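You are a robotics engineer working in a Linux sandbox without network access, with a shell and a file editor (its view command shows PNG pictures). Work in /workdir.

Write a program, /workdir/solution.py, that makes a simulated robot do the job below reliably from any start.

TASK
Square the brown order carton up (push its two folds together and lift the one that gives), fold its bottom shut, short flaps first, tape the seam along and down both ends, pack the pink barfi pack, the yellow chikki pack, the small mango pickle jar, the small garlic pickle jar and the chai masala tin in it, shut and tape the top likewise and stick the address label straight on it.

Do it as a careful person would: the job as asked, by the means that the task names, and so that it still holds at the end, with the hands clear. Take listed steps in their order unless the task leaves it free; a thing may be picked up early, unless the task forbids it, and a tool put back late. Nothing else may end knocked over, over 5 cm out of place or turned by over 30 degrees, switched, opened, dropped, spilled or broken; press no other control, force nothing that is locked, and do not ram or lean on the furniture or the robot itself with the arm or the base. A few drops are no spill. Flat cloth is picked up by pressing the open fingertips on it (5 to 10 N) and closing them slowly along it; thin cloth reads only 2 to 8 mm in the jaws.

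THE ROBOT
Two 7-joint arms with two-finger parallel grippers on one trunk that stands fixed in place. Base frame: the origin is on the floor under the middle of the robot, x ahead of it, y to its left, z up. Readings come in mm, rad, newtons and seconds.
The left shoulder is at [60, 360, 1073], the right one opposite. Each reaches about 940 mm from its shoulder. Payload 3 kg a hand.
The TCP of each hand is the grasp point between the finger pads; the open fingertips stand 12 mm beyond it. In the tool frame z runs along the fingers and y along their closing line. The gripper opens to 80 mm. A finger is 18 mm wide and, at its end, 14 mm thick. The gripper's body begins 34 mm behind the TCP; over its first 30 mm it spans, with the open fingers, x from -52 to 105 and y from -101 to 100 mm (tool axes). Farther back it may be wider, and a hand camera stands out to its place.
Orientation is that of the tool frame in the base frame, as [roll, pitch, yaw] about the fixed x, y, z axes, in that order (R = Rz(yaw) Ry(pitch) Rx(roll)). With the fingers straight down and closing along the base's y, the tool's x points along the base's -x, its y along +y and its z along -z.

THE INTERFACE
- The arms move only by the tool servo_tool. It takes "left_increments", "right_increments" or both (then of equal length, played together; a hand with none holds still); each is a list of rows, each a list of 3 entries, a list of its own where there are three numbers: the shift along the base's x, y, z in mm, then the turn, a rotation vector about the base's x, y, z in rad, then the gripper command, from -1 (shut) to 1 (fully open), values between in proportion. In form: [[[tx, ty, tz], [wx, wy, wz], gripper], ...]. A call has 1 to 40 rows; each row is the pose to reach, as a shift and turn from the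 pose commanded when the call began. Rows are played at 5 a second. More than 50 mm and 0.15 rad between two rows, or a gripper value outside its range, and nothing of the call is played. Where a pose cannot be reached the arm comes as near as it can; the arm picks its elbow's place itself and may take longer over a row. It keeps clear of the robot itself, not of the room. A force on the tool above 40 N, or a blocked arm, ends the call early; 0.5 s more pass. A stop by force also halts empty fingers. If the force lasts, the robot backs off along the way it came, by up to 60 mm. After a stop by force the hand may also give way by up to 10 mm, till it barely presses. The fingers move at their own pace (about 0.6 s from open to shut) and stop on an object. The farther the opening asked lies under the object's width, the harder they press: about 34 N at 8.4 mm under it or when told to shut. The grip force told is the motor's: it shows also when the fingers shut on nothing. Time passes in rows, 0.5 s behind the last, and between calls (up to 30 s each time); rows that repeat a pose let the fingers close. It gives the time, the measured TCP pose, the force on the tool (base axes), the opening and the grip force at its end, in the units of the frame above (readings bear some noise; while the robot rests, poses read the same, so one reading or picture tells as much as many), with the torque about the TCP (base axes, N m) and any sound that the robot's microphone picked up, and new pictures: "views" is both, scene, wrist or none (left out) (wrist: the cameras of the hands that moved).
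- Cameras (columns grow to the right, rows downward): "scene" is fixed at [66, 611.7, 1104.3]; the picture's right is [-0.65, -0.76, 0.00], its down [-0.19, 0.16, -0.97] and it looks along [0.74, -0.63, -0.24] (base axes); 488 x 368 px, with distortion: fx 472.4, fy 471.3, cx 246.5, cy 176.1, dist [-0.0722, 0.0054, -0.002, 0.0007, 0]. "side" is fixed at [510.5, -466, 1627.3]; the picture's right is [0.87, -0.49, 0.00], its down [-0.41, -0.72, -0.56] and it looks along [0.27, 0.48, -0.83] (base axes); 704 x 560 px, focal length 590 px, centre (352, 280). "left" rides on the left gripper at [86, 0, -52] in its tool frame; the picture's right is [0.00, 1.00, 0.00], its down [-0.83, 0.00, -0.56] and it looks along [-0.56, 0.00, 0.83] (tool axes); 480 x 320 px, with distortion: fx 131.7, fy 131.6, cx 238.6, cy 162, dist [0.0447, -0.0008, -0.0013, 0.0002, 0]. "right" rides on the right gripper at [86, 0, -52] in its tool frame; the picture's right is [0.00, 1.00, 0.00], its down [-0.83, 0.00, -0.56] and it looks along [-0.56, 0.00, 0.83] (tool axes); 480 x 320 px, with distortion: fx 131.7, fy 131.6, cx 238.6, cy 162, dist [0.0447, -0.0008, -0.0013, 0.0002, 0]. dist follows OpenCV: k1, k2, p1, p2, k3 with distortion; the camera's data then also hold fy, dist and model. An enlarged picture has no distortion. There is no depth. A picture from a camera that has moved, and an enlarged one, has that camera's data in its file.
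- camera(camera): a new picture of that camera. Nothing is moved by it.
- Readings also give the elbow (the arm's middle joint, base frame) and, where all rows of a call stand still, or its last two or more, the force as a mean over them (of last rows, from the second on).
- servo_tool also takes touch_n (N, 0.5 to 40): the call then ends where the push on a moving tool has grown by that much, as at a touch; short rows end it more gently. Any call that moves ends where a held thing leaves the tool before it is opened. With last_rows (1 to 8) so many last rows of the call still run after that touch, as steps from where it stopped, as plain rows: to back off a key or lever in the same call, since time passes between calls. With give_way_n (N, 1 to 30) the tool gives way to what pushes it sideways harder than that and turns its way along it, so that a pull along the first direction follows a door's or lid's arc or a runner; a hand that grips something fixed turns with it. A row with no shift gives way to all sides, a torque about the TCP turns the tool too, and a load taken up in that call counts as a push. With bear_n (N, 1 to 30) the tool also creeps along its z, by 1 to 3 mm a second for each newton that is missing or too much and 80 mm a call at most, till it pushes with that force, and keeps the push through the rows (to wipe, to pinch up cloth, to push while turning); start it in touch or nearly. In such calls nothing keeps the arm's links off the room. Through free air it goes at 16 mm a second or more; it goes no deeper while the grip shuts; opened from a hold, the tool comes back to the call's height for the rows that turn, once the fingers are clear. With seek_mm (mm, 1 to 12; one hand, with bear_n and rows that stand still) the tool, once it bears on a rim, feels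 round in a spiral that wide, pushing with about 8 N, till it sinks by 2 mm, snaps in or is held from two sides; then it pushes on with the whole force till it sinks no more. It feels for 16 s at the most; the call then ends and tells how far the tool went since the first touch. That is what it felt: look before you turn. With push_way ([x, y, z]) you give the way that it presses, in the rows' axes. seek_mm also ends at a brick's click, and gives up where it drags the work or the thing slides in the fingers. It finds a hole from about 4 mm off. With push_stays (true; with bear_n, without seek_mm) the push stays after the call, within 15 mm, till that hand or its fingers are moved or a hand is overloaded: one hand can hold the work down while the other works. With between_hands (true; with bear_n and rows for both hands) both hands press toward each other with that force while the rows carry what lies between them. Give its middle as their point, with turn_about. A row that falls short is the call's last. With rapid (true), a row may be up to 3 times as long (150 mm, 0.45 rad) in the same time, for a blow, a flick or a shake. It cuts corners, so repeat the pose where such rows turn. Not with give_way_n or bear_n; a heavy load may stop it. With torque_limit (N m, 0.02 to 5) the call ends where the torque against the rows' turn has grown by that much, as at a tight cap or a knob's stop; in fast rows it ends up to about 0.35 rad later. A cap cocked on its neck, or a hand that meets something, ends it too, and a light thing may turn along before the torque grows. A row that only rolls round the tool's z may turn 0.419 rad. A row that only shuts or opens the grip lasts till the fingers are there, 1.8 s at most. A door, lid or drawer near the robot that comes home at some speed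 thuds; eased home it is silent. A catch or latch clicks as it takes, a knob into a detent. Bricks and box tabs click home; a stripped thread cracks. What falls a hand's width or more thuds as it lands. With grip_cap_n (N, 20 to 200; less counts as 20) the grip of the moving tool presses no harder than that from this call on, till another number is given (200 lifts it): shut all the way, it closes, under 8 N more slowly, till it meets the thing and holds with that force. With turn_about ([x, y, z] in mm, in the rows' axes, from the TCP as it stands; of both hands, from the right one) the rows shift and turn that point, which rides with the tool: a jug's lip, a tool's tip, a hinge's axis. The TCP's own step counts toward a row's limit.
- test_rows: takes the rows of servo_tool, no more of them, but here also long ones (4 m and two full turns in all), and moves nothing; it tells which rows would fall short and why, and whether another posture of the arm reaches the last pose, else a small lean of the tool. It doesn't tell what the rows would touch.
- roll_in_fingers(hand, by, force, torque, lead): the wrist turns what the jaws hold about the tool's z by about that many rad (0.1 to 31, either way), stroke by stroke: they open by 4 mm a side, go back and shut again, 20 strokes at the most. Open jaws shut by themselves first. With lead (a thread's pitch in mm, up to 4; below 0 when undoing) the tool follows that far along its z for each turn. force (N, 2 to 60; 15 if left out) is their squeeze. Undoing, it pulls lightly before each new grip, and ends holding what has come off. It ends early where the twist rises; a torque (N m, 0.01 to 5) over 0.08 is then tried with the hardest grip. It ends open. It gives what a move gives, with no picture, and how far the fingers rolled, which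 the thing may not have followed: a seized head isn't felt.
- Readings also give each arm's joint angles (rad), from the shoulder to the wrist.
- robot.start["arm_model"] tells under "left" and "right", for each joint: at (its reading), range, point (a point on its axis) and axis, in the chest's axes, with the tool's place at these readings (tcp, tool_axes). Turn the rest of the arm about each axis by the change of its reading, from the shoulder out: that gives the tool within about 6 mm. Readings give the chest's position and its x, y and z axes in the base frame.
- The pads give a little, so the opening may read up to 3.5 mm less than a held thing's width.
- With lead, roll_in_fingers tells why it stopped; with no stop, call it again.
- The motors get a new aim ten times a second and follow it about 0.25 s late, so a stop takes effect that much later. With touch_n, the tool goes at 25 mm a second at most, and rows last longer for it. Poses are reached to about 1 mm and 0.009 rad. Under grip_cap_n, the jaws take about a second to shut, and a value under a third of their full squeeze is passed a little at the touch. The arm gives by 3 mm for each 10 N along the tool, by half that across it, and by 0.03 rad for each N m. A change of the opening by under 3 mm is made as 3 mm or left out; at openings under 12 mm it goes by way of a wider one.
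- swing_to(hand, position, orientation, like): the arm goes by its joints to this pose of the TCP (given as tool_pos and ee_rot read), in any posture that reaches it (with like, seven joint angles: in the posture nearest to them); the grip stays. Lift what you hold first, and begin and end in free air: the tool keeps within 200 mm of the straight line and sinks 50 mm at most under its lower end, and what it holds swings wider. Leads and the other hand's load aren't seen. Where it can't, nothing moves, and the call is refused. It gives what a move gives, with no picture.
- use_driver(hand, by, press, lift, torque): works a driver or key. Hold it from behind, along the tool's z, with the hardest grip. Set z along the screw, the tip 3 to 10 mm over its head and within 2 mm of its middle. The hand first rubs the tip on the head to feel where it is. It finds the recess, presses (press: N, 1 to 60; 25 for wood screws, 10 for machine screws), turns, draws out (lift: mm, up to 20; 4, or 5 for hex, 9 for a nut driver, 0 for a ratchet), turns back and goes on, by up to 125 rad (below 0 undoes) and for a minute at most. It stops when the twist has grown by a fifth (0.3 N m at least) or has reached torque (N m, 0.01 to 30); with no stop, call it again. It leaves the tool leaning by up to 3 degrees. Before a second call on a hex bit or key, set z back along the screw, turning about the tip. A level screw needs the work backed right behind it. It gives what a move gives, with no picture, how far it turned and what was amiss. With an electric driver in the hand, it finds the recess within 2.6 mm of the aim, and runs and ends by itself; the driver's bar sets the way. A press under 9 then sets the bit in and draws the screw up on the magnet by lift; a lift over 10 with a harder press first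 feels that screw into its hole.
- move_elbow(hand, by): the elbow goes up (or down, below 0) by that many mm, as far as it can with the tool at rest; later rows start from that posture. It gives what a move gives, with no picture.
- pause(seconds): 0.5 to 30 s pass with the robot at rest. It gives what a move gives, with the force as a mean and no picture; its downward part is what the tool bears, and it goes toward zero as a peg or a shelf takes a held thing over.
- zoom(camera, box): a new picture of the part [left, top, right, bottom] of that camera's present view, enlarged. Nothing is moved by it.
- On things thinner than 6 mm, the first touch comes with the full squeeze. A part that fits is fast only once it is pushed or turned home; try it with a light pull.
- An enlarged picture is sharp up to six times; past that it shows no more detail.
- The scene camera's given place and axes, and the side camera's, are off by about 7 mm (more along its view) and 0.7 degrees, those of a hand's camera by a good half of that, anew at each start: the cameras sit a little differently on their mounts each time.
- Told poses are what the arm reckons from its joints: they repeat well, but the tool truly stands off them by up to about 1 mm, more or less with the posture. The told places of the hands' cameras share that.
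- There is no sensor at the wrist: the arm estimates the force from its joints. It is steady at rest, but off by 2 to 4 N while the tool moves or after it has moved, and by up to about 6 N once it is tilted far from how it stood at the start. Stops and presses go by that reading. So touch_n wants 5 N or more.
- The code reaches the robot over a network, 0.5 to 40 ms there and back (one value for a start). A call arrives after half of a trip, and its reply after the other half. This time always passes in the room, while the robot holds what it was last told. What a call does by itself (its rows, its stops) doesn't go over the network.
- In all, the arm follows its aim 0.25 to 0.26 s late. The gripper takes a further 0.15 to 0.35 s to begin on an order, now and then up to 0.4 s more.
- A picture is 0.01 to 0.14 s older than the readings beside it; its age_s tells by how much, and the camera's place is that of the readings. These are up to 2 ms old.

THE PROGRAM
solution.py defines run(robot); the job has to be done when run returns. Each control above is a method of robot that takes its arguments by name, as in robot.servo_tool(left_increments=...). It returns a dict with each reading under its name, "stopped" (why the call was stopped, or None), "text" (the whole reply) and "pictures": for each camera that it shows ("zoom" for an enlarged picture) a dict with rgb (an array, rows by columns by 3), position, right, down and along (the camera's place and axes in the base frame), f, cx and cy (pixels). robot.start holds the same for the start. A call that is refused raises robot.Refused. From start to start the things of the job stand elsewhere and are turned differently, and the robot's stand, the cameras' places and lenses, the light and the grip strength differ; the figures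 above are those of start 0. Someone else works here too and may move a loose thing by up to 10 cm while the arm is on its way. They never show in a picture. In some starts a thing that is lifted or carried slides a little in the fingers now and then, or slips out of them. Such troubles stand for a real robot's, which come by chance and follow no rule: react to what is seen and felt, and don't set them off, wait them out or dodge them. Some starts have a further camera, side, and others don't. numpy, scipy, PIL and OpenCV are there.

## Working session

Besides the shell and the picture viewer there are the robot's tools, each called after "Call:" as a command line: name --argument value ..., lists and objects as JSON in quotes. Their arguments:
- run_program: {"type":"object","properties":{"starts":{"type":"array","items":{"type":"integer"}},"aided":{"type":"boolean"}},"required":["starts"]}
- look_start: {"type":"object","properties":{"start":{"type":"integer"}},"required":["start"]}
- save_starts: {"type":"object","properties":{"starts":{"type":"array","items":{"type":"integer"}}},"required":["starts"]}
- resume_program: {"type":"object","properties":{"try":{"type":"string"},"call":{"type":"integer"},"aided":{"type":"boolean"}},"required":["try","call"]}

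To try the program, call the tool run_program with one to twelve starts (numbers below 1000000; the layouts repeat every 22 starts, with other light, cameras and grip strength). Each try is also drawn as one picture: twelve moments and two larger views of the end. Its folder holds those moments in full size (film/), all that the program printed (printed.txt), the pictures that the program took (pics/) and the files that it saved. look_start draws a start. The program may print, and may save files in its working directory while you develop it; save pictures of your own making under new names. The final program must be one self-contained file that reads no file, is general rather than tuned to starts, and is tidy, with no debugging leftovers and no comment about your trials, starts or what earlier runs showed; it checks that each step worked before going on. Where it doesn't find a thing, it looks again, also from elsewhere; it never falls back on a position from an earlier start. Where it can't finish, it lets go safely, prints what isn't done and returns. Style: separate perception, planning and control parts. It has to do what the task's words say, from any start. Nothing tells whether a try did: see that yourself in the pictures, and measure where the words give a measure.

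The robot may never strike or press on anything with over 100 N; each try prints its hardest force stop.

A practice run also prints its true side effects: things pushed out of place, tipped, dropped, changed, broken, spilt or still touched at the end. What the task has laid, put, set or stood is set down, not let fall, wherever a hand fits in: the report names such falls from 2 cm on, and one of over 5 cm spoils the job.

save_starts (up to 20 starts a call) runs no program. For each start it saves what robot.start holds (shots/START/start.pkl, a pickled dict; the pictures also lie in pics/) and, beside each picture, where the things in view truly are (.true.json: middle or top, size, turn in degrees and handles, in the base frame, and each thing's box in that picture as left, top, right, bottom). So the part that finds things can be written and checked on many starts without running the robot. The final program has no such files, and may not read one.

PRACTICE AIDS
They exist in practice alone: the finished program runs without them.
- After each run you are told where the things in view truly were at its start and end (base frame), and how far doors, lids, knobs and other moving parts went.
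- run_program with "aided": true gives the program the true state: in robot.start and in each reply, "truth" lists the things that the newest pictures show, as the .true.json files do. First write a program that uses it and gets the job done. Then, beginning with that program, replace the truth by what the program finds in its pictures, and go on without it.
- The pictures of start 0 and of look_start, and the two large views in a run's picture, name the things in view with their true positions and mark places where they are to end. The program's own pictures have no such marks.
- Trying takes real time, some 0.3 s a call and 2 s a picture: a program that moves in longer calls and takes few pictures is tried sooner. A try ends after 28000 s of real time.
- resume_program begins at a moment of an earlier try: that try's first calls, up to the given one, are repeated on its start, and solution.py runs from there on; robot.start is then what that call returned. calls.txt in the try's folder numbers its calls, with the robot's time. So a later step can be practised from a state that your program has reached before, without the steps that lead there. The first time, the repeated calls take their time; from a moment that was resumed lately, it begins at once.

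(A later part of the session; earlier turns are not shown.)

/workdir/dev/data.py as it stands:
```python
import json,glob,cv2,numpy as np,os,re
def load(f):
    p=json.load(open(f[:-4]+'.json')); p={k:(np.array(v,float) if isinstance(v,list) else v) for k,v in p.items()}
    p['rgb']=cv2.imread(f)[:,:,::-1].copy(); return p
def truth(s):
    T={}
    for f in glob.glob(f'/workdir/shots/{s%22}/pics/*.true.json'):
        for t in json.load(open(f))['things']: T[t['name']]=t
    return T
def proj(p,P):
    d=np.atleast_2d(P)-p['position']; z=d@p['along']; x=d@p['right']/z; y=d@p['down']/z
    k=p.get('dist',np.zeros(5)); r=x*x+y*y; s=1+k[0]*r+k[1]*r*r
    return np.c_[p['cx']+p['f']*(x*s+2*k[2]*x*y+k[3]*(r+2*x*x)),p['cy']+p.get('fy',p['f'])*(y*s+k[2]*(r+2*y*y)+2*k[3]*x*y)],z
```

View /tmp/a.png

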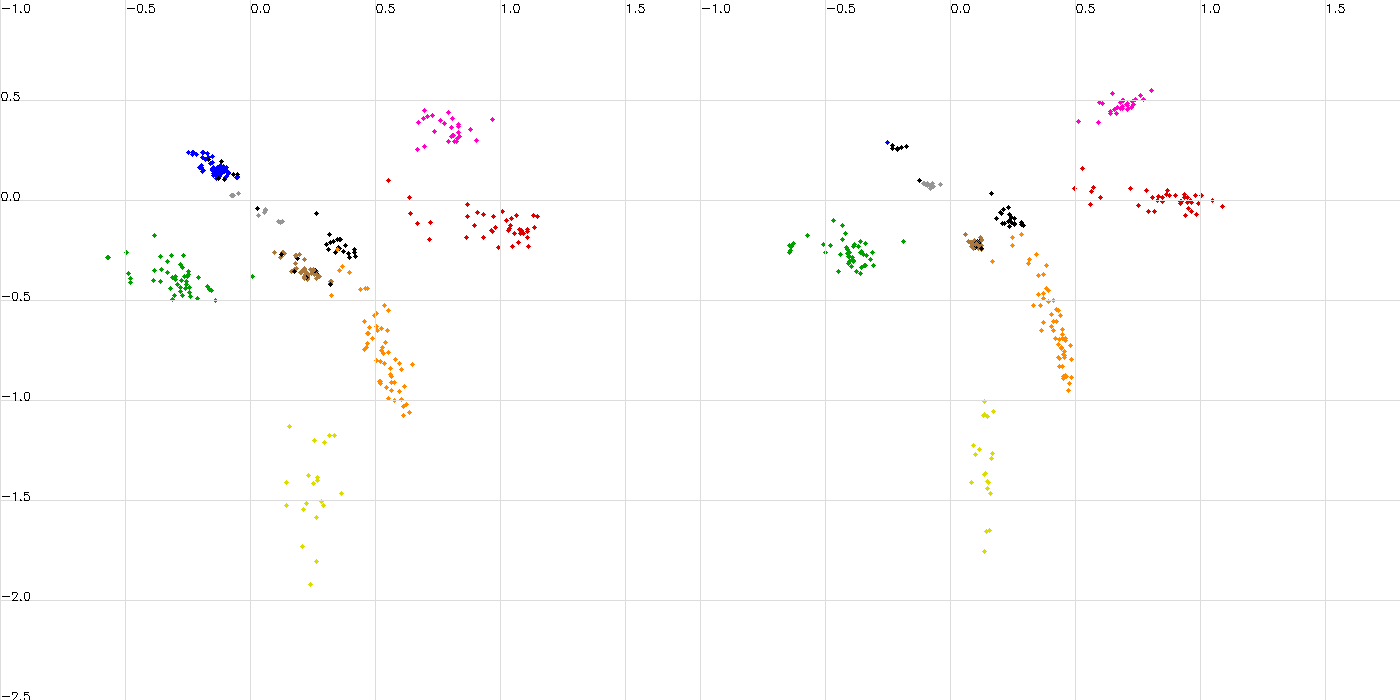

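```bash
mkdir -p /workdir/src; cd /workdir/src; cat > a_head.py <<'E'
"""Makes up, packs, seals and labels the brown order carton.

Lengths are in mm, angles in degrees, forces in N, all in the base frame unless a
carton frame is named (x along the seam away from the robot, y to its left, z up).
The file has four parts: shapes, perception, planning and control; the job comes last.
"""
import itertools
from dataclasses import dataclass, field, replace

import cv2
import numpy as np
from scipy.optimize import least_squares
from scipy.spatial.transform import Rotation

# ======================================================================== shapes

X, Y, Z = np.eye(3)
HANDS = ("left", "right")
SIDE = {"left": 1, "right": -1}

TABLE = 740.0                       # height of the table's top
BOARD = 3.5                         # thickness of the card
HALF_LONG, HALF_WIDE = 120.0, 85.0  # inside of the carton
HALF_HIGH = 50.0                    # middle of the walls to the long flaps' hinges
FLAP = 86.0
FAR, LEFT, NEAR, RIGHT = range(4)   # order of a carton's flaps


def vec(*values):
    return np.array(values, float)


def unit(v):
    return np.asarray(v, float) / np.linalg.norm(v)


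def sind(angle):
    return np.sin(np.radians(angle))


def cosd(angle):
    return np.cos(np.radians(angle))


def rot(axis, angle):
    return Rotation.from_rotvec(unit(axis) * np.radians(angle)).as_matrix()


def turn_between(a, b):
    """Rotation vector (rad) that takes orientation a to b."""
    return Rotation.from_matrix(b @ a.T).as_rotvec()


def wrap(angle, period=360.0):
    return (angle + period / 2) % period - period / 2


def frame(z, x):
    """Orientation with the given z axis and its x axis as near to x as can be."""
    z = unit(z)
    x = unit(x - z * (x @ z))
    return np.column_stack([x, np.cross(z, x), z])


def block(xs, ys, zs):
    return np.array(list(itertools.product(xs, ys, zs)), float)


def drum(x, y, radius, zs, sides=24):
    angles = np.arange(sides) * 360 / sides
    return np.array([(x + radius * cosd(a), y + radius * sind(a), z) for z in zs for a in angles])


@dataclass
class Place:
    """A frame on the table: its origin and its turn about the vertical."""
    x: float
    y: float
    yaw: float

    @property
    def xy(self):
        return vec(self.x, self.y)

    @property
    def axes(self):
        return rot(Z, self.yaw)

    def world(self, points):
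        return np.asarray(points, float) @ self.axes.T + vec(self.x, self.y, TABLE)

    def local(self, points):
        return (np.asarray(points, float) - vec(self.x, self.y, TABLE)) @ self.axes

    def pose(self, point, orientation, width=None):
        return self.world(point), self.axes @ orientation, width

    def shifted(self, x=0.0, y=0.0, yaw=0.0):
        return Place(*self.world((x, y, 0))[:2], self.yaw + yaw)

    def toward(self, other, share):
        return Place(*(self.xy + (other.xy - self.xy) * share), self.yaw + (other.yaw - self.yaw) * share)

    def off(self, other):
        """Distance to another place; a degree counts as 2 mm."""
        return float(np.hypot(np.linalg.norm(self.xy - other.xy), 2 * (self.yaw - other.yaw)))


LYING = np.column_stack([Y, Z, X])
STANDING = np.eye(3)
ON_END = rot(Y, 90)


@dataclass
class Carton:
    """The carton, placed by the middle of its walls. Flap angles run from 0 (open) to 90 (shut)."""
    place: Place
    stance: np.ndarray
    skew: float = 90.0              # angle between the walls; about 2 when flat
    upper: np.ndarray = field(default_factory=lambda: np.zeros(4))
    lower: float = 0.0

    def panels(self):
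        """Walls and flaps as convex parts, about the middle of the walls."""
        along, across = HALF_LONG * X, HALF_WIDE * vec(-cosd(self.skew), sind(self.skew), 0)
        walls, flaps = [], []
        for side, (middle, half) in enumerate(((along, across), (across, -along),
                                               (-along, -across), (-across, along))):
            way = unit(half)
            out = vec(way[1], -way[0], 0)
            length = np.linalg.norm(half)
            hinge = HALF_HIGH - (0 if side in (LEFT, RIGHT) else BOARD)
            walls.append(middle + block((-length, length), (0, BOARD), (-hinge, hinge)) @ [way, out, Z])
            for end, angle in ((1, self.upper[side]), (-1, self.lower)):
                tip = end * Z * cosd(angle) - out * sind(angle)
                face = out * cosd(angle) + end * Z * sind(angle)
                sheet = block((2 - length, length - 2), (0, BOARD), (0, FLAP))
                flaps.append(middle + end * hinge * Z + sheet @ [way, face, tip])
        return np.array(walls + flaps) @ self.stance.T

    @property
    def middle(self):
        """Height of the middle of the walls over the table."""
        return -self.panels()[..., 2].min()

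    @property
    def rim(self):
        """Height of the upper long flaps' hinges over the table."""
        return self.middle + HALF_HIGH

    def parts(self):
        panels = self.panels()
        return list(self.place.world(panels - panels[..., 2].min() * Z))


@dataclass
class Thing:
    """A rigid thing on the table: convex parts in its own frame, and the colour it is known by."""
    name: str
    colour: str
    shape: list
    place: Place = None

    @property
    def size(self):
        return np.ptp(np.vstack(self.shape), axis=0)

    @property
    def is_round(self):
        return len(self.shape[0]) > 8

    def parts(self):
        return [self.place.world(part) for part in self.shape]


def pack(name, colour, length, width, height):
    return Thing(name, colour, [block((-length / 2, length / 2), (-width / 2, width / 2), (0, height))])


def jar(name, colour, height):
    return Thing(name, colour, [drum(0, 0, 27, (0, height))])
E
cat > b_perc.py <<'E'


# ==================================================================== perception

TABLE_TINT = vec(-0.17, 0.21)       # log(R/G), log(B/G) of the table under white light
COLOURS = {                         # ranges of hue and of saturation in that plane
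    "card": ((-88, -42), (0.17, 0.95)),
    "floor": ((-40, -5), (0.17, 0.62)),
    "orange": ((-68, -38), (0.52, 9)),
    "red": ((-28, 9), (0.62, 9)),
    "pink": ((12, 50), (0.45, 9)),
    "green": ((-175, -105), (0.22, 9)),
    "yellow": ((-98, -71), (0.8, 9)),
}


def ramp(value, low, high):
    return np.clip((value - low) / (high - low), 0, 1)


class Camera:
    """What is learnt about a hand's camera: how it sits on its mount, and its colour cast."""

    def __init__(self):
        self.mount = np.zeros(6)    # shift (mm) and turn (degrees) in the camera's own axes
        self.cast = None


class View:
    """One picture with its geometry and its colour classes."""

    def __init__(self, picture, camera):
        self.camera = camera
        self.told_position = np.array(picture["position"], float)
        self.told_axes = np.column_stack([picture[k] for k in ("right", "down", "along")])
        self.focal = vec(picture["f"], picture.get("fy", picture["f"]))
        self.centre = vec(picture["cx"], picture["cy"])
        self.dist = np.array(picture.get("dist", np.zeros(5)), float)
        self.rgb = np.asarray(picture["rgb"], np.float32)
        logs = np.log(cv2.GaussianBlur(self.rgb, (0, 0), 0.8) + 4)
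        tint = logs[..., [0, 2]] - logs[..., 1:2]
        if camera.cast is None:
            blue = (tint[..., 1] - tint[..., 0])[:len(tint) * 5 // 8]
            table = blue > np.percentile(blue, 95) - 0.15
            camera.cast = np.median(tint[:len(blue)][table], axis=0) - TABLE_TINT
        self.tint = (tint - camera.cast).astype(np.float32)
        self.light = logs[..., 1]
        self.maps = {}

    @property
    def position(self):
        return self.told_position + self.told_axes @ self.camera.mount[:3]

    @property
    def axes(self):
        return self.told_axes @ Rotation.from_rotvec(np.radians(self.camera.mount[3:])).as_matrix()

    def project(self, points):
        """Pixels of points; those behind or far beside the camera land outside the picture."""
        local = (np.asarray(points, float) - self.position) @ self.axes
        flat = local[..., :2] / np.maximum(local[..., 2:], 1e-3)
        flat = np.clip(flat, -3, 3)
        x, y = flat[..., 0], flat[..., 1]
        k1, k2, p1, p2, k3 = self.dist
        r = x * x + y * y
        gain = 1 + r * (k1 + r * (k2 + r * k3))
        bent = np.stack([x * gain + 2 * p1 * x * y + p2 * (r + 2 * x * x),
                         y * gain + p1 * (r + 2 * y * y) + 2 * p2 * x * y], axis=-1)
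        return np.where(local[..., 2:] > 1, bent * self.focal + self.centre - 0.5, -1e4)

    def holds(self, pixels, margin=2):
        size = vec(*self.rgb.shape[1::-1])
        return np.all((pixels > margin) & (pixels < size - 1 - margin), axis=-1)

    @staticmethod
    def read(image, pixels):
        """Image values at an array of pixels; zero outside the picture."""
        flat = pixels.reshape(-1, 2).astype(np.float32)
        rows = -(-len(flat) // 1024)
        grid = np.resize(flat, (rows, 1024, 2))
        values = cv2.remap(image, grid, None, cv2.INTER_LINEAR)
        return values.reshape(rows * 1024, *image.shape[2:])[:len(flat)].reshape(pixels.shape[:-1] + image.shape[2:])

    def shows(self, colour):
        """For each pixel, from 0 to 1, how surely it has that colour."""
        if colour not in self.maps:
            self.maps[colour] = self._classify(colour).astype(np.float32)
        return self.maps[colour]

    def _classify(self, colour):
        if colour.startswith("not "):
            return 1 - self.shows(colour[4:])
        red, blue = self.tint[..., 0], self.tint[..., 1]
        hue, saturation = np.degrees(np.arctan2(blue, red)), np.hypot(red, blue)
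        if colour == "table":
            return ramp(saturation, 0.06, 0.14) * ramp(np.abs(wrap(hue - 129)), 55, 35)
        if colour == "white":
            table = self.shows("table") > 0.9
            level = np.median(self.light[table] if table.any() else self.light)
            return ramp(saturation, 0.2, 0.12) * ramp(self.light - level, 0.05, 0.25)
        (low, high), (least, most) = COLOURS[colour]
        return (ramp(hue, low - 4, low + 4) * ramp(hue, high + 4, high - 4)
                * ramp(saturation, 0.85 * least, 1.15 * least) * ramp(saturation, 1.1 * most, 0.9 * most))

    def at(self, colour, points):
        return self.read(self.shows(colour), self.project(points))


def outline(view, parts, spacing):
    """Points on the outline of convex parts as seen in a view.

    Returns for each point its weights on the parts' stacked corners as (first, second,
    share), its pixel and its outward normal in the picture.
    """
    eye, corners = view.position, np.vstack(parts)
    shadow = (corners[:, :2] - eye[:2]) * 300 / np.maximum(eye[2] - corners[:, 2:], 5)
    starts = np.cumsum([0] + [len(part) for part in parts])
    rings = [a + cv2.convexHull(shadow[a:b].astype(np.float32), returnPoints=False).ravel()
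             for a, b in zip(starts, starts[1:])]
    first, second, share = [], [], []
    for ring in rings:
        for i, j in zip(ring, np.roll(ring, -1)):
            count = int(np.linalg.norm(corners[i] - corners[j]) / spacing + 0.5)
            first += [i] * count
            second += [j] * count
            share += list((np.arange(count) + 0.5) / max(count, 1))
    first, second, share = np.array(first), np.array(second), np.array(share)[:, None]
    points = corners[first] * (1 - share) + corners[second] * share
    tangent = shadow[second] - shadow[first]
    outward = tangent[:, ::-1] * (1, -1) / np.maximum(np.linalg.norm(tangent, axis=1, keepdims=True), 1e-6)
    drop = np.maximum(eye[2] - points[:, 2:], 5)
    here = (points[:, :2] - eye[:2]) * 300 / drop
    free = np.ones(len(points), bool)
    for ring, gap in itertools.product(rings, (0.3, 5.0)):
        edge = np.roll(shadow[ring], -1, axis=0) - shadow[ring]
        reach = (here + gap * outward)[:, None] - shadow[ring]
        free &= (edge[:, 0] * reach[..., 1] - edge[:, 1] * reach[..., 0] < 0).any(axis=1)
    pixels = view.project(points)
    way = view.project(points + 0.02 * (corners[second] - corners[first])) - pixels
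    normals = way[:, ::-1] * (1, -1) / np.maximum(np.linalg.norm(way, axis=1, keepdims=True), 1e-6)
    outside = view.project(points + np.c_[outward, np.zeros(len(points))]) - pixels
    normals *= np.sign((normals * outside).sum(axis=1, keepdims=True))
    keep = free & view.holds(pixels, 5)
    return (first[keep], second[keep], share[keep]), pixels[keep], normals[keep]


def find_edges(view, pixels, normals, inside, outside, reach):
    """Searches along the normals for the step from one colour to the other: offsets, and where found."""
    offsets = np.arange(-np.ceil(reach) - 5, np.ceil(reach) + 5.1, 0.5)
    lines = pixels[:, None] + offsets[:, None] * normals[:, None]
    inner, outer = view.read(view.shows(inside), lines), view.read(view.shows(outside), lines)
    index = np.arange(10, len(offsets) - 10)
    step = (np.minimum(inner[:, index - 4], inner[:, index - 6])
            * np.minimum(outer[:, index + 4], outer[:, index + 6]))
    best = index[np.argmax(step - 0.25 * np.abs(offsets[index]) / reach, axis=1)]
    rows = np.arange(len(pixels))[:, None]
    aside = normals[:, None, ::-1] * (1, -1)
    rgb = sum(view.read(view.rgb, lines + k * aside) for k in (-1, 0, 1))
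    contrast = rgb[rows, best[:, None] - 6] - rgb[rows, best[:, None] + 6]
    contrast = contrast if inside == "white" else contrast - contrast.mean(axis=2, keepdims=True)
    signal = (rgb * contrast).sum(axis=2)
    window = best[:, None] + np.arange(-7, 8)
    slope = signal[rows, window - 1] - signal[rows, window + 1]
    weight = np.maximum(slope - 0.4 * slope.max(axis=1, keepdims=True), 0) + 1e-9
    return (offsets[window] * weight).sum(axis=1) / weight.sum(axis=1), step[rows[:, 0], best - 10] > 0.4


def fit_outline(build, start, spread, views, inside, outside="table", spacing=9, reaches=(14, 7, 3, 2)):
    """Fits the values that build() makes parts from to the outlines in the views.

    Returns the values, their standard errors and the share of the outline that was matched.
    """
    start, spread = np.array(start, float), np.array(spread, float)
    values, errors, matched = start, spread, 0.0
    for reach in reaches:
        parts = build(values)
        seen, total = [], 0
        for view in views:
            weights, pixels, normals = outline(view, parts, spacing)
            if len(pixels):
                scale = view.focal[0] / np.linalg.norm(np.vstack(parts).mean(axis=0) - view.position)
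                offsets, found = find_edges(view, pixels, normals, inside, outside, max(2, reach * scale))
                edges = pixels + offsets[:, None] * normals
                seen.append((view, [w[found] for w in weights], edges[found], normals[found], max(0.5, scale * reach / 4)))
                total += len(pixels)

        def misfit(v):
            corners = np.vstack(build(v))
            gaps = [((view.project(corners[i] * (1 - t) + corners[j] * t) - edges) * normals).sum(axis=1) / noise
                    for view, (i, j, t), edges, normals, noise in seen]
            gaps = np.concatenate(gaps + [[]])
            return np.r_[np.sign(gaps) * np.sqrt(np.log1p(gaps ** 2)), (v - start) / spread]

        result = least_squares(lambda v: misfit(values + v), np.zeros(len(values)), max_nfev=12,
                               x_scale=np.minimum(spread, 3), diff_step=None)
        values = values + result.x
        errors = np.sqrt(np.diag(np.linalg.inv(result.jac.T @ result.jac)))
        matched = np.sum(np.abs(result.fun[:-len(values)]) < 1.3) / max(total, 1)
    build(values)
    return values, errors, matched
E
cd ../dev; cat > pv.py <<'E'
from data import *
import time
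for f in('a_head','b_perc','c_find'):
    if os.path.exists(f'/workdir/src/{f}.py'): exec(open(f'/workdir/src/{f}.py').read())
np.set_printoptions(precision=2,suppress=True,linewidth=200)
def draw(view,parts,inside='card',outside='table',k=2,reach=3,spacing=9):
    im=cv2.resize(view.rgb[:,:,::-1].astype(np.uint8),None,fx=k,fy=k,interpolation=cv2.INTER_CUBIC)
    w,px,n=outline(view,parts,spacing)
    if len(px):
        o,f=find_edges(view,px,n,inside,outside,reach)
        for p,nn,oo,ff in zip(px,n,o,f):
            q=((p+.5)*k-.5); cv2.circle(im,tuple(int(x*16) for x in q),16,(0,255,0) if ff else (0,0,255),-1,cv2.LINE_AA,4)
            if ff: cv2.line(im,tuple(int(x*16) for x in q),tuple(int(x*16) for x in q+nn*oo*k*5),(255,255,255),1,cv2.LINE_AA,4)
    return im
def sheet(ims,cols):
    H=max(i.shape[0] for i in ims); W=max(i.shape[1] for i in ims)
    ims=[np.pad(i,((0,H-i.shape[0]),(0,W-i.shape[1]),(0,0))) for i in ims]; ims+=[np.zeros((H,W,3),np.uint8)]*(-len(ims)%cols)
    cv2.imwrite('/tmp/a.png',np.vstack([np.hstack(ims[i:i+cols]) for i in range(0,len(ims),cols)]))
E
cat > q1.py <<'E'
from pv import *
ims=[]
for s in(2,5,9,16):
    T=truth(s); t=T['brown order carton']; cams={h:Camera() for h in HANDS}
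    fs=sorted(f for f in glob.glob(f'/workdir/runs/062_start{s}/pics/*.png') if '000' not in f and 'zoom' not in f)
    views=[View(load(f),cams['left' if 'left' in f else 'right']) for f in fs]
    p=Place(*t['centre'][:2],t['yaw']+90).shifted(0,-85)
    def build(v):
        cams['left'].mount=v[3:9]; cams['right'].mount=v[9:15]
        return Carton(Place(*v[:3]),LYING,2).parts()
    t0=time.time()
    v,e,m=fit_outline(build,np.r_[p.x+5,p.y-4,p.yaw+1,np.zeros(12)],[50,50,10]+[3,3,3,.4,.4,.4]*2,views,'card')
    print(s,Place(*v[:3]).shifted(0,85).xy-t['centre'][:2],round(v[2]-p.yaw,2),v[3:],'\n   ',e,m,time.time()-t0)
    if s==9: sheet([draw(w,build(v))[:440,150:900] for w in [views[i] for i in(1,3,4,5,6,9)]],2)
E
python3 q1.py
```

```text
2 [-0.56  0.94] 0.16 [ 0.19  0.64 -3.77  0.42 -0.05 -0.27  3.18 -0.1  -2.91 -0.34 -0.11 -0.69] 
    [0.06 0.08 0.03 0.28 0.29 0.11 0.04 0.03 0.03 0.32 0.37 0.12 0.06 0.04 0.03] 0.9036885245901639 0.9717156887054443
5 [-1.16 -0.45] -0.19 [ 4.12  1.25 -1.77  0.41  0.4   0.35 -1.32 -1.88 -0.16 -0.11  0.68  0.4 ] 
    [0.08 0.09 0.03 0.31 0.27 0.15 0.04 0.03 0.03 0.23 0.36 0.12 0.05 0.03 0.02] 0.9672250546249089 1.00331449508667
9 [-0.66  0.07] -0.47 [ 3.9  -1.07 -4.3   0.28 -0.17  0.03 -4.62 -3.47  2.83  0.1   0.4   0.19] 
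    [0.08 0.09 0.03 0.27 0.29 0.12 0.04 0.03 0.02 0.23 0.33 0.12 0.05 0.03 0.02] 0.9579172610556348 0.8952376842498779
16 [-0.52 -0.68] -0.15 [-1.61  4.49  0.61 -0.46  0.06  0.09 -0.59 -0.41  1.15 -0.01  0.23 -0.  ] 
    [0.07 0.08 0.03 0.33 0.34 0.14 0.04 0.04 0.03 0.25 0.38 0.13 0.05 0.03 0.02] 0.8376068376068376 1.054513931274414
```

View /tmp/a.png

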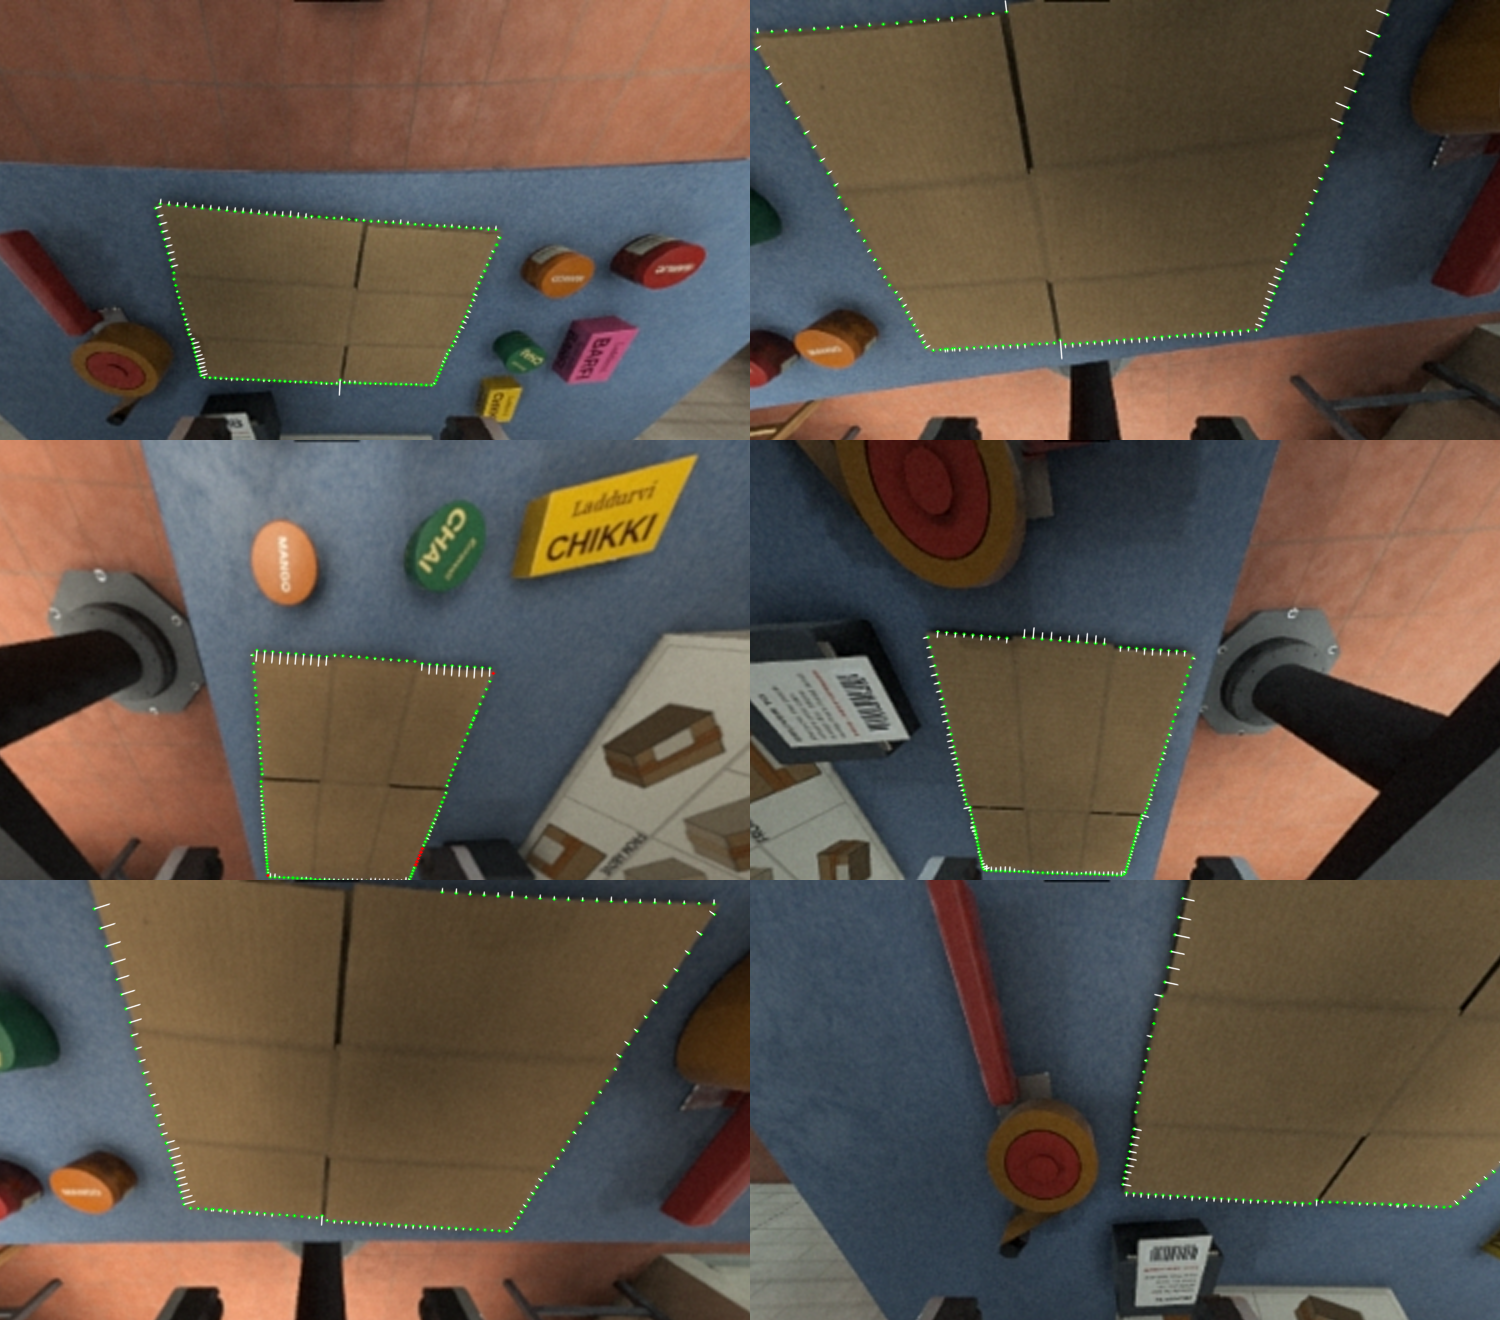

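```bash
cd /workdir/dev; cat > q2.py <<'E'
from pv import *
G=np.array([2,2,86,86,0,0,2.])
def panels(self):
        along, across = HALF_LONG * X, HALF_WIDE * vec(-cosd(self.skew), sind(self.skew), 0)
        walls, flaps = [], []
        for side, (middle, half) in enumerate(((along, across), (across, -along),(-along, -across), (-across, along))):
            way = unit(half); out = vec(way[1], -way[0], 0); length = np.linalg.norm(half); k=0 if side in (LEFT, RIGHT) else 1
            hinge = HALF_HIGH - k*BOARD
            walls.append(middle + block((-length-G[4+k], length+G[4+k]), (0, BOARD), (-hinge, hinge)) @ [way, out, Z])
            for end, angle in ((1, self.upper[side]), (-1, self.lower)):
                tip = end * Z * cosd(angle) - out * sind(angle)
                face = out * cosd(angle) + end * Z * sind(angle)
                sheet = block((G[k] - length, length - G[k]), (0, BOARD), (0, G[2+k]))
                flaps.append(middle + end * hinge * Z + sheet @ [way, face, tip])
        return np.array(walls + flaps) @ self.stance.T
Carton.panels=panels
for s in(2,5,9,16):
    T=truth(s); t=T['brown order carton']; cams={h:Camera() for h in HANDS}
    fs=sorted(f for f in glob.glob(f'/workdir/runs/062_start{s}/pics/*.png') if '000' not in f)
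    views=[View(load(f),cams['left' if 'left' in f else 'right']) for f in fs]; zm=[v for v,f in zip(views,fs) if 'zoom' in f]; views=[v for v in views if v not in zm]
    p=Place(*t['centre'][:2],t['yaw']+90).shifted(0,-85)
    def build(v):
        cams['left'].mount=v[3:9]; cams['right'].mount=v[9:15]; G[:]=v[15:]
        return Carton(Place(*v[:3]),LYING,G[6]).parts()
    v,e,m=fit_outline(build,np.r_[p.x,p.y,p.yaw,np.zeros(12),3,3,86,86,0,0,2],[50,50,10]+[3,3,3,.4,.4,.4]*2+[3,3,3,3,3,3,.01],views,'card',reaches=(14,7,3,2,2),spacing=6)
    print(s,Place(*v[:3]).shifted(0,85).xy-t['centre'][:2],round(v[2]-p.yaw,2),v[3:15],'\n   ',v[15:],e[15:],m)
    P=build(v)
    for w in (views[7],zm[0]):
        _,px,n=outline(w,P,5); o,f=find_edges(w,px,n,'card','table',3); A=np.c_[n,np.ones(len(n))][f]; print('    shift',np.linalg.lstsq(A,o[f],rcond=None)[0],o[f].std(),w.focal,w.centre)
E
python3 q2.py
```

```text
2 [-0.6   0.83] 0.18 [-0.51 -0.69 -4.41  0.26  0.02 -0.24  1.83 -1.13 -3.62 -0.49  0.03 -0.64] 
    [ 3.24  2.67 86.69 86.52  0.06  0.92  2.  ] [0.11 0.11 0.07 0.15 0.15 0.12 0.01] 0.9047206582936336
    shift [ 0.62 -0.06 -0.03] 0.7812099438140564 [131.7 131.6] [238.6 162. ]
    shift [ 1.1  -0.27  0.34] 0.726635791932344 [272.4 272.4] [237.3 281.3]
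5 [-1.   -0.36] -0.19 [ 4.32  1.02 -1.81  0.37  0.39  0.39 -0.9  -1.58 -0.61 -0.07  0.62  0.4 ] 
    [ 2.9   3.18 86.51 86.21  0.6   0.32  2.  ] [0.12 0.12 0.08 0.15 0.14 0.15 0.01] 0.9613389910419613
    shift [ 0.08 -0.11  0.01] 0.2103307068601229 [131.7 131.6] [238.6 162. ]
    shift [ 0.45 -0.26  0.11] 0.46331530377118874 [272.4 272.4] [237.3 281.3]
9 [-0.84 -0.05] -0.41 [ 2.57 -1.59 -4.27  0.23 -0.05  0.04 -4.49 -3.91  2.95  0.05  0.4   0.17] 
    [ 3.78  3.25 86.37 86.12 -0.35  0.3   2.  ] [0.12 0.11 0.07 0.14 0.14 0.13 0.01] 0.9613656783468104
    shift [0.11 0.02 0.  ] 0.2148340965922573 [131.7 131.6] [238.6 162. ]
    shift [ 0.84 -0.03  0.15] 0.5478755015510399 [272.4 272.4] [237.3 281.3]
16 [-0.8  -0.87] 0.01 [-0.93  4.34  1.53 -0.47 -0.02  0.13 -0.07 -0.91  1.7  -0.08  0.19 -0.01] 
    [ 3.73  3.79 86.26 86.06 -0.29 -0.16  2.  ] [0.12 0.1  0.08 0.2  0.13 0.12 0.01] 0.8398169336384439
    shift [-0.13  0.11 -0.09] 0.180063830576662 [131.7 131.6] [238.6 162. ]
    shift [ 0.23 -0.16  0.03] 0.2821601950384292 [272.4 272.4] [237.3 281.3]
```

```bash
cd /workdir; sed -i 's/block((2 - length, length - 2), (0, BOARD), (0, FLAP))/block((BOARD - length, length - BOARD), (0, BOARD), (0, FLAP))/' src/a_head.py; cd dev; cat >> pv.py <<'E'
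def survey(s,run='062'):
    T=truth(s); t=T['brown order carton']; cams={h:Camera() for h in HANDS}
    fs=sorted(f for f in glob.glob(f'/workdir/runs/{run}_start{s}/pics/*.png') if '000' not in f)
    views=[View(load(f),cams['left' if 'left' in f else 'right']) for f in fs]
    p=Place(*t['centre'][:2],t['yaw']+90).shifted(0,-85)
    def build(v):
        cams['left'].mount=v[3:9]; cams['right'].mount=v[9:15]
        return Carton(Place(*v[:3]),LYING,2).parts()
    fit_outline(build,np.r_[p.x,p.y,p.yaw,np.zeros(12)],[50,50,10]+[3,3,3,.4,.4,.4]*2,[v for v,f in zip(views,fs) if 'zoom' not in f],'card')
    return T,views
E
cat > q3.py <<'E'
from pv import *
ims=[]
for s,g in((9,Place(753,-379,6)),(16,Place(820,-485,17))):
    T,views=survey(s)
    for k in(8,10):
      for z in(41,56):
        u,v=np.meshgrid(np.arange(-180,180,.5),np.arange(90,-90,-.5)); im=views[k].read(views[k].rgb,views[k].project(g.world(np.dstack([u,v,0*u+z]))))[:,:,::-1].clip(0,160)*1.59
        im=np.ascontiguousarray(im.astype(np.uint8))
        for a in range(-150,151,50): cv2.line(im,(360+2*a,0),(360+2*a,360),(255,255,255)); cv2.putText(im,str(a),(362+2*a,12),0,.4,(255,255,255))
        for a in range(-50,51,50): cv2.line(im,(0,180-2*a),(720,180-2*a),(255,255,255))
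        if s==9 or k==8: ims.append(im)
sheet(ims,2)
E
python3 q3.py
```

```text
(no output)
```

View /tmp/a.png

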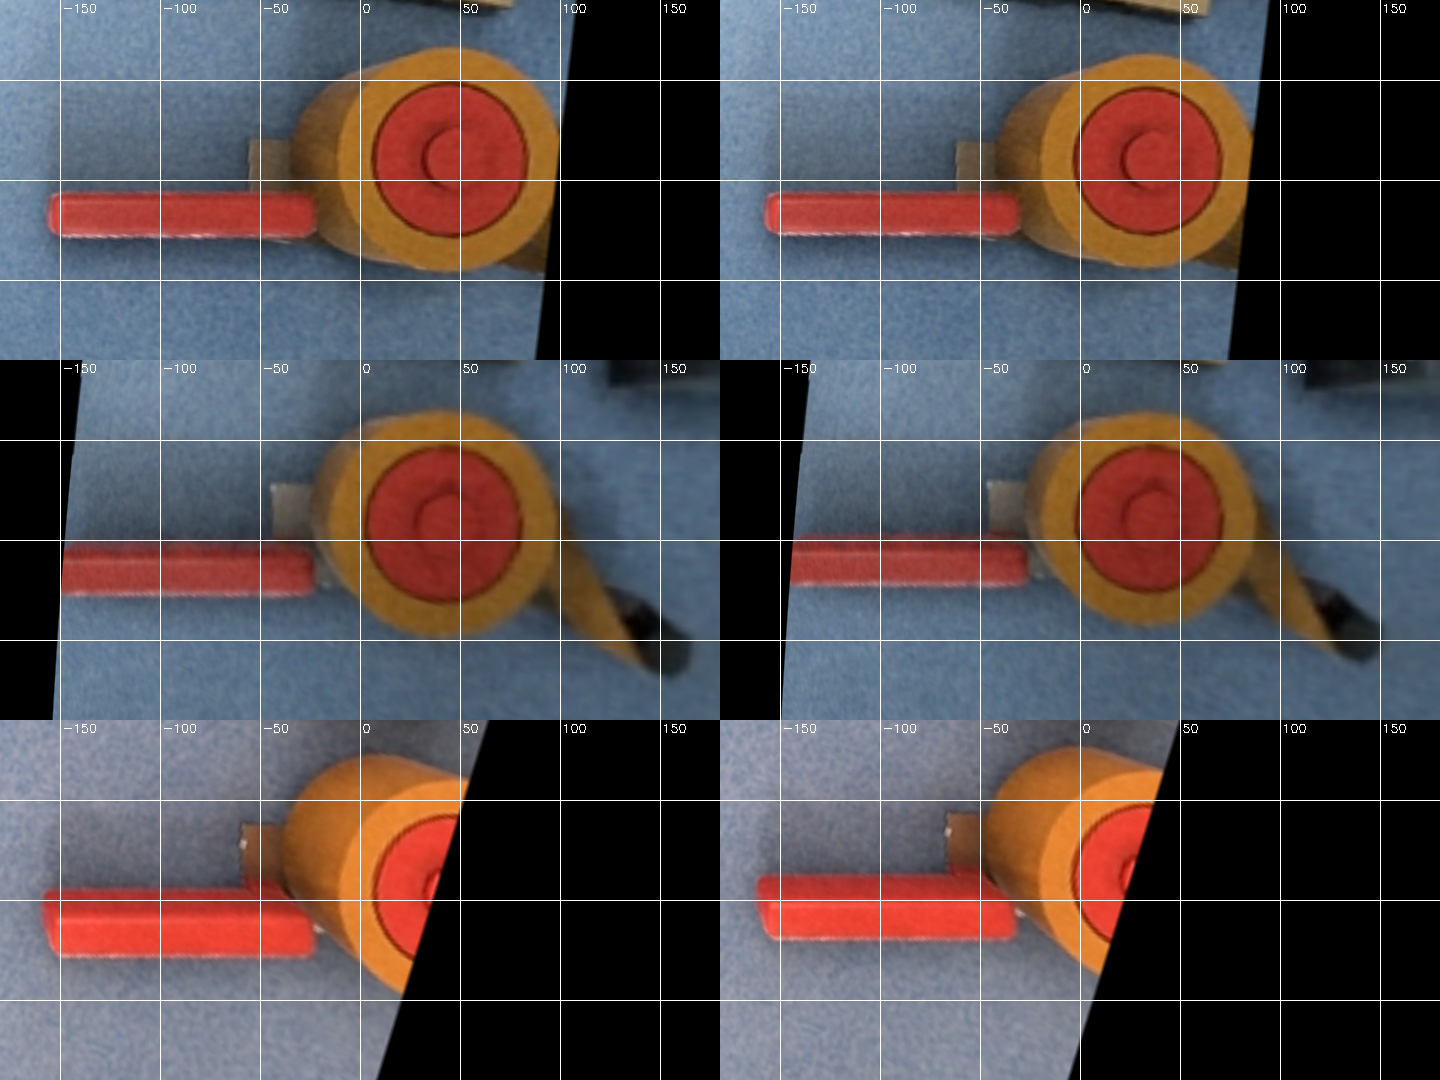

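```bash
cd /workdir/dev; cat > q4.py <<'E'
from pv import *
ims=[]
for s in range(20):
    c=Camera(); w=View(load(f'/workdir/shots/{s}/pics/000_side.png'),c)
    y,x=np.meshgrid(np.arange(550,-700,-4.),np.arange(1250,480,-4.)); im=w.read(w.rgb,w.project(np.dstack([x,y,0*x+740])))[:,:,::-1].clip(0,200)*1.27
    im=np.ascontiguousarray(im.astype(np.uint8))
    for a in(900,1000): cv2.line(im,(0,(1250-a)//4),(320,(1250-a)//4),(0,255,255))
    for a in(200,0,-200): cv2.line(im,((550-a)//4,60),((550-a)//4,90),(0,255,255))
    cv2.putText(im,str(s),(3,14),0,.5,(0,255,255)); ims.append(im)
sheet(ims,5)
E
python3 q4.py
```

```text
(no output)
```

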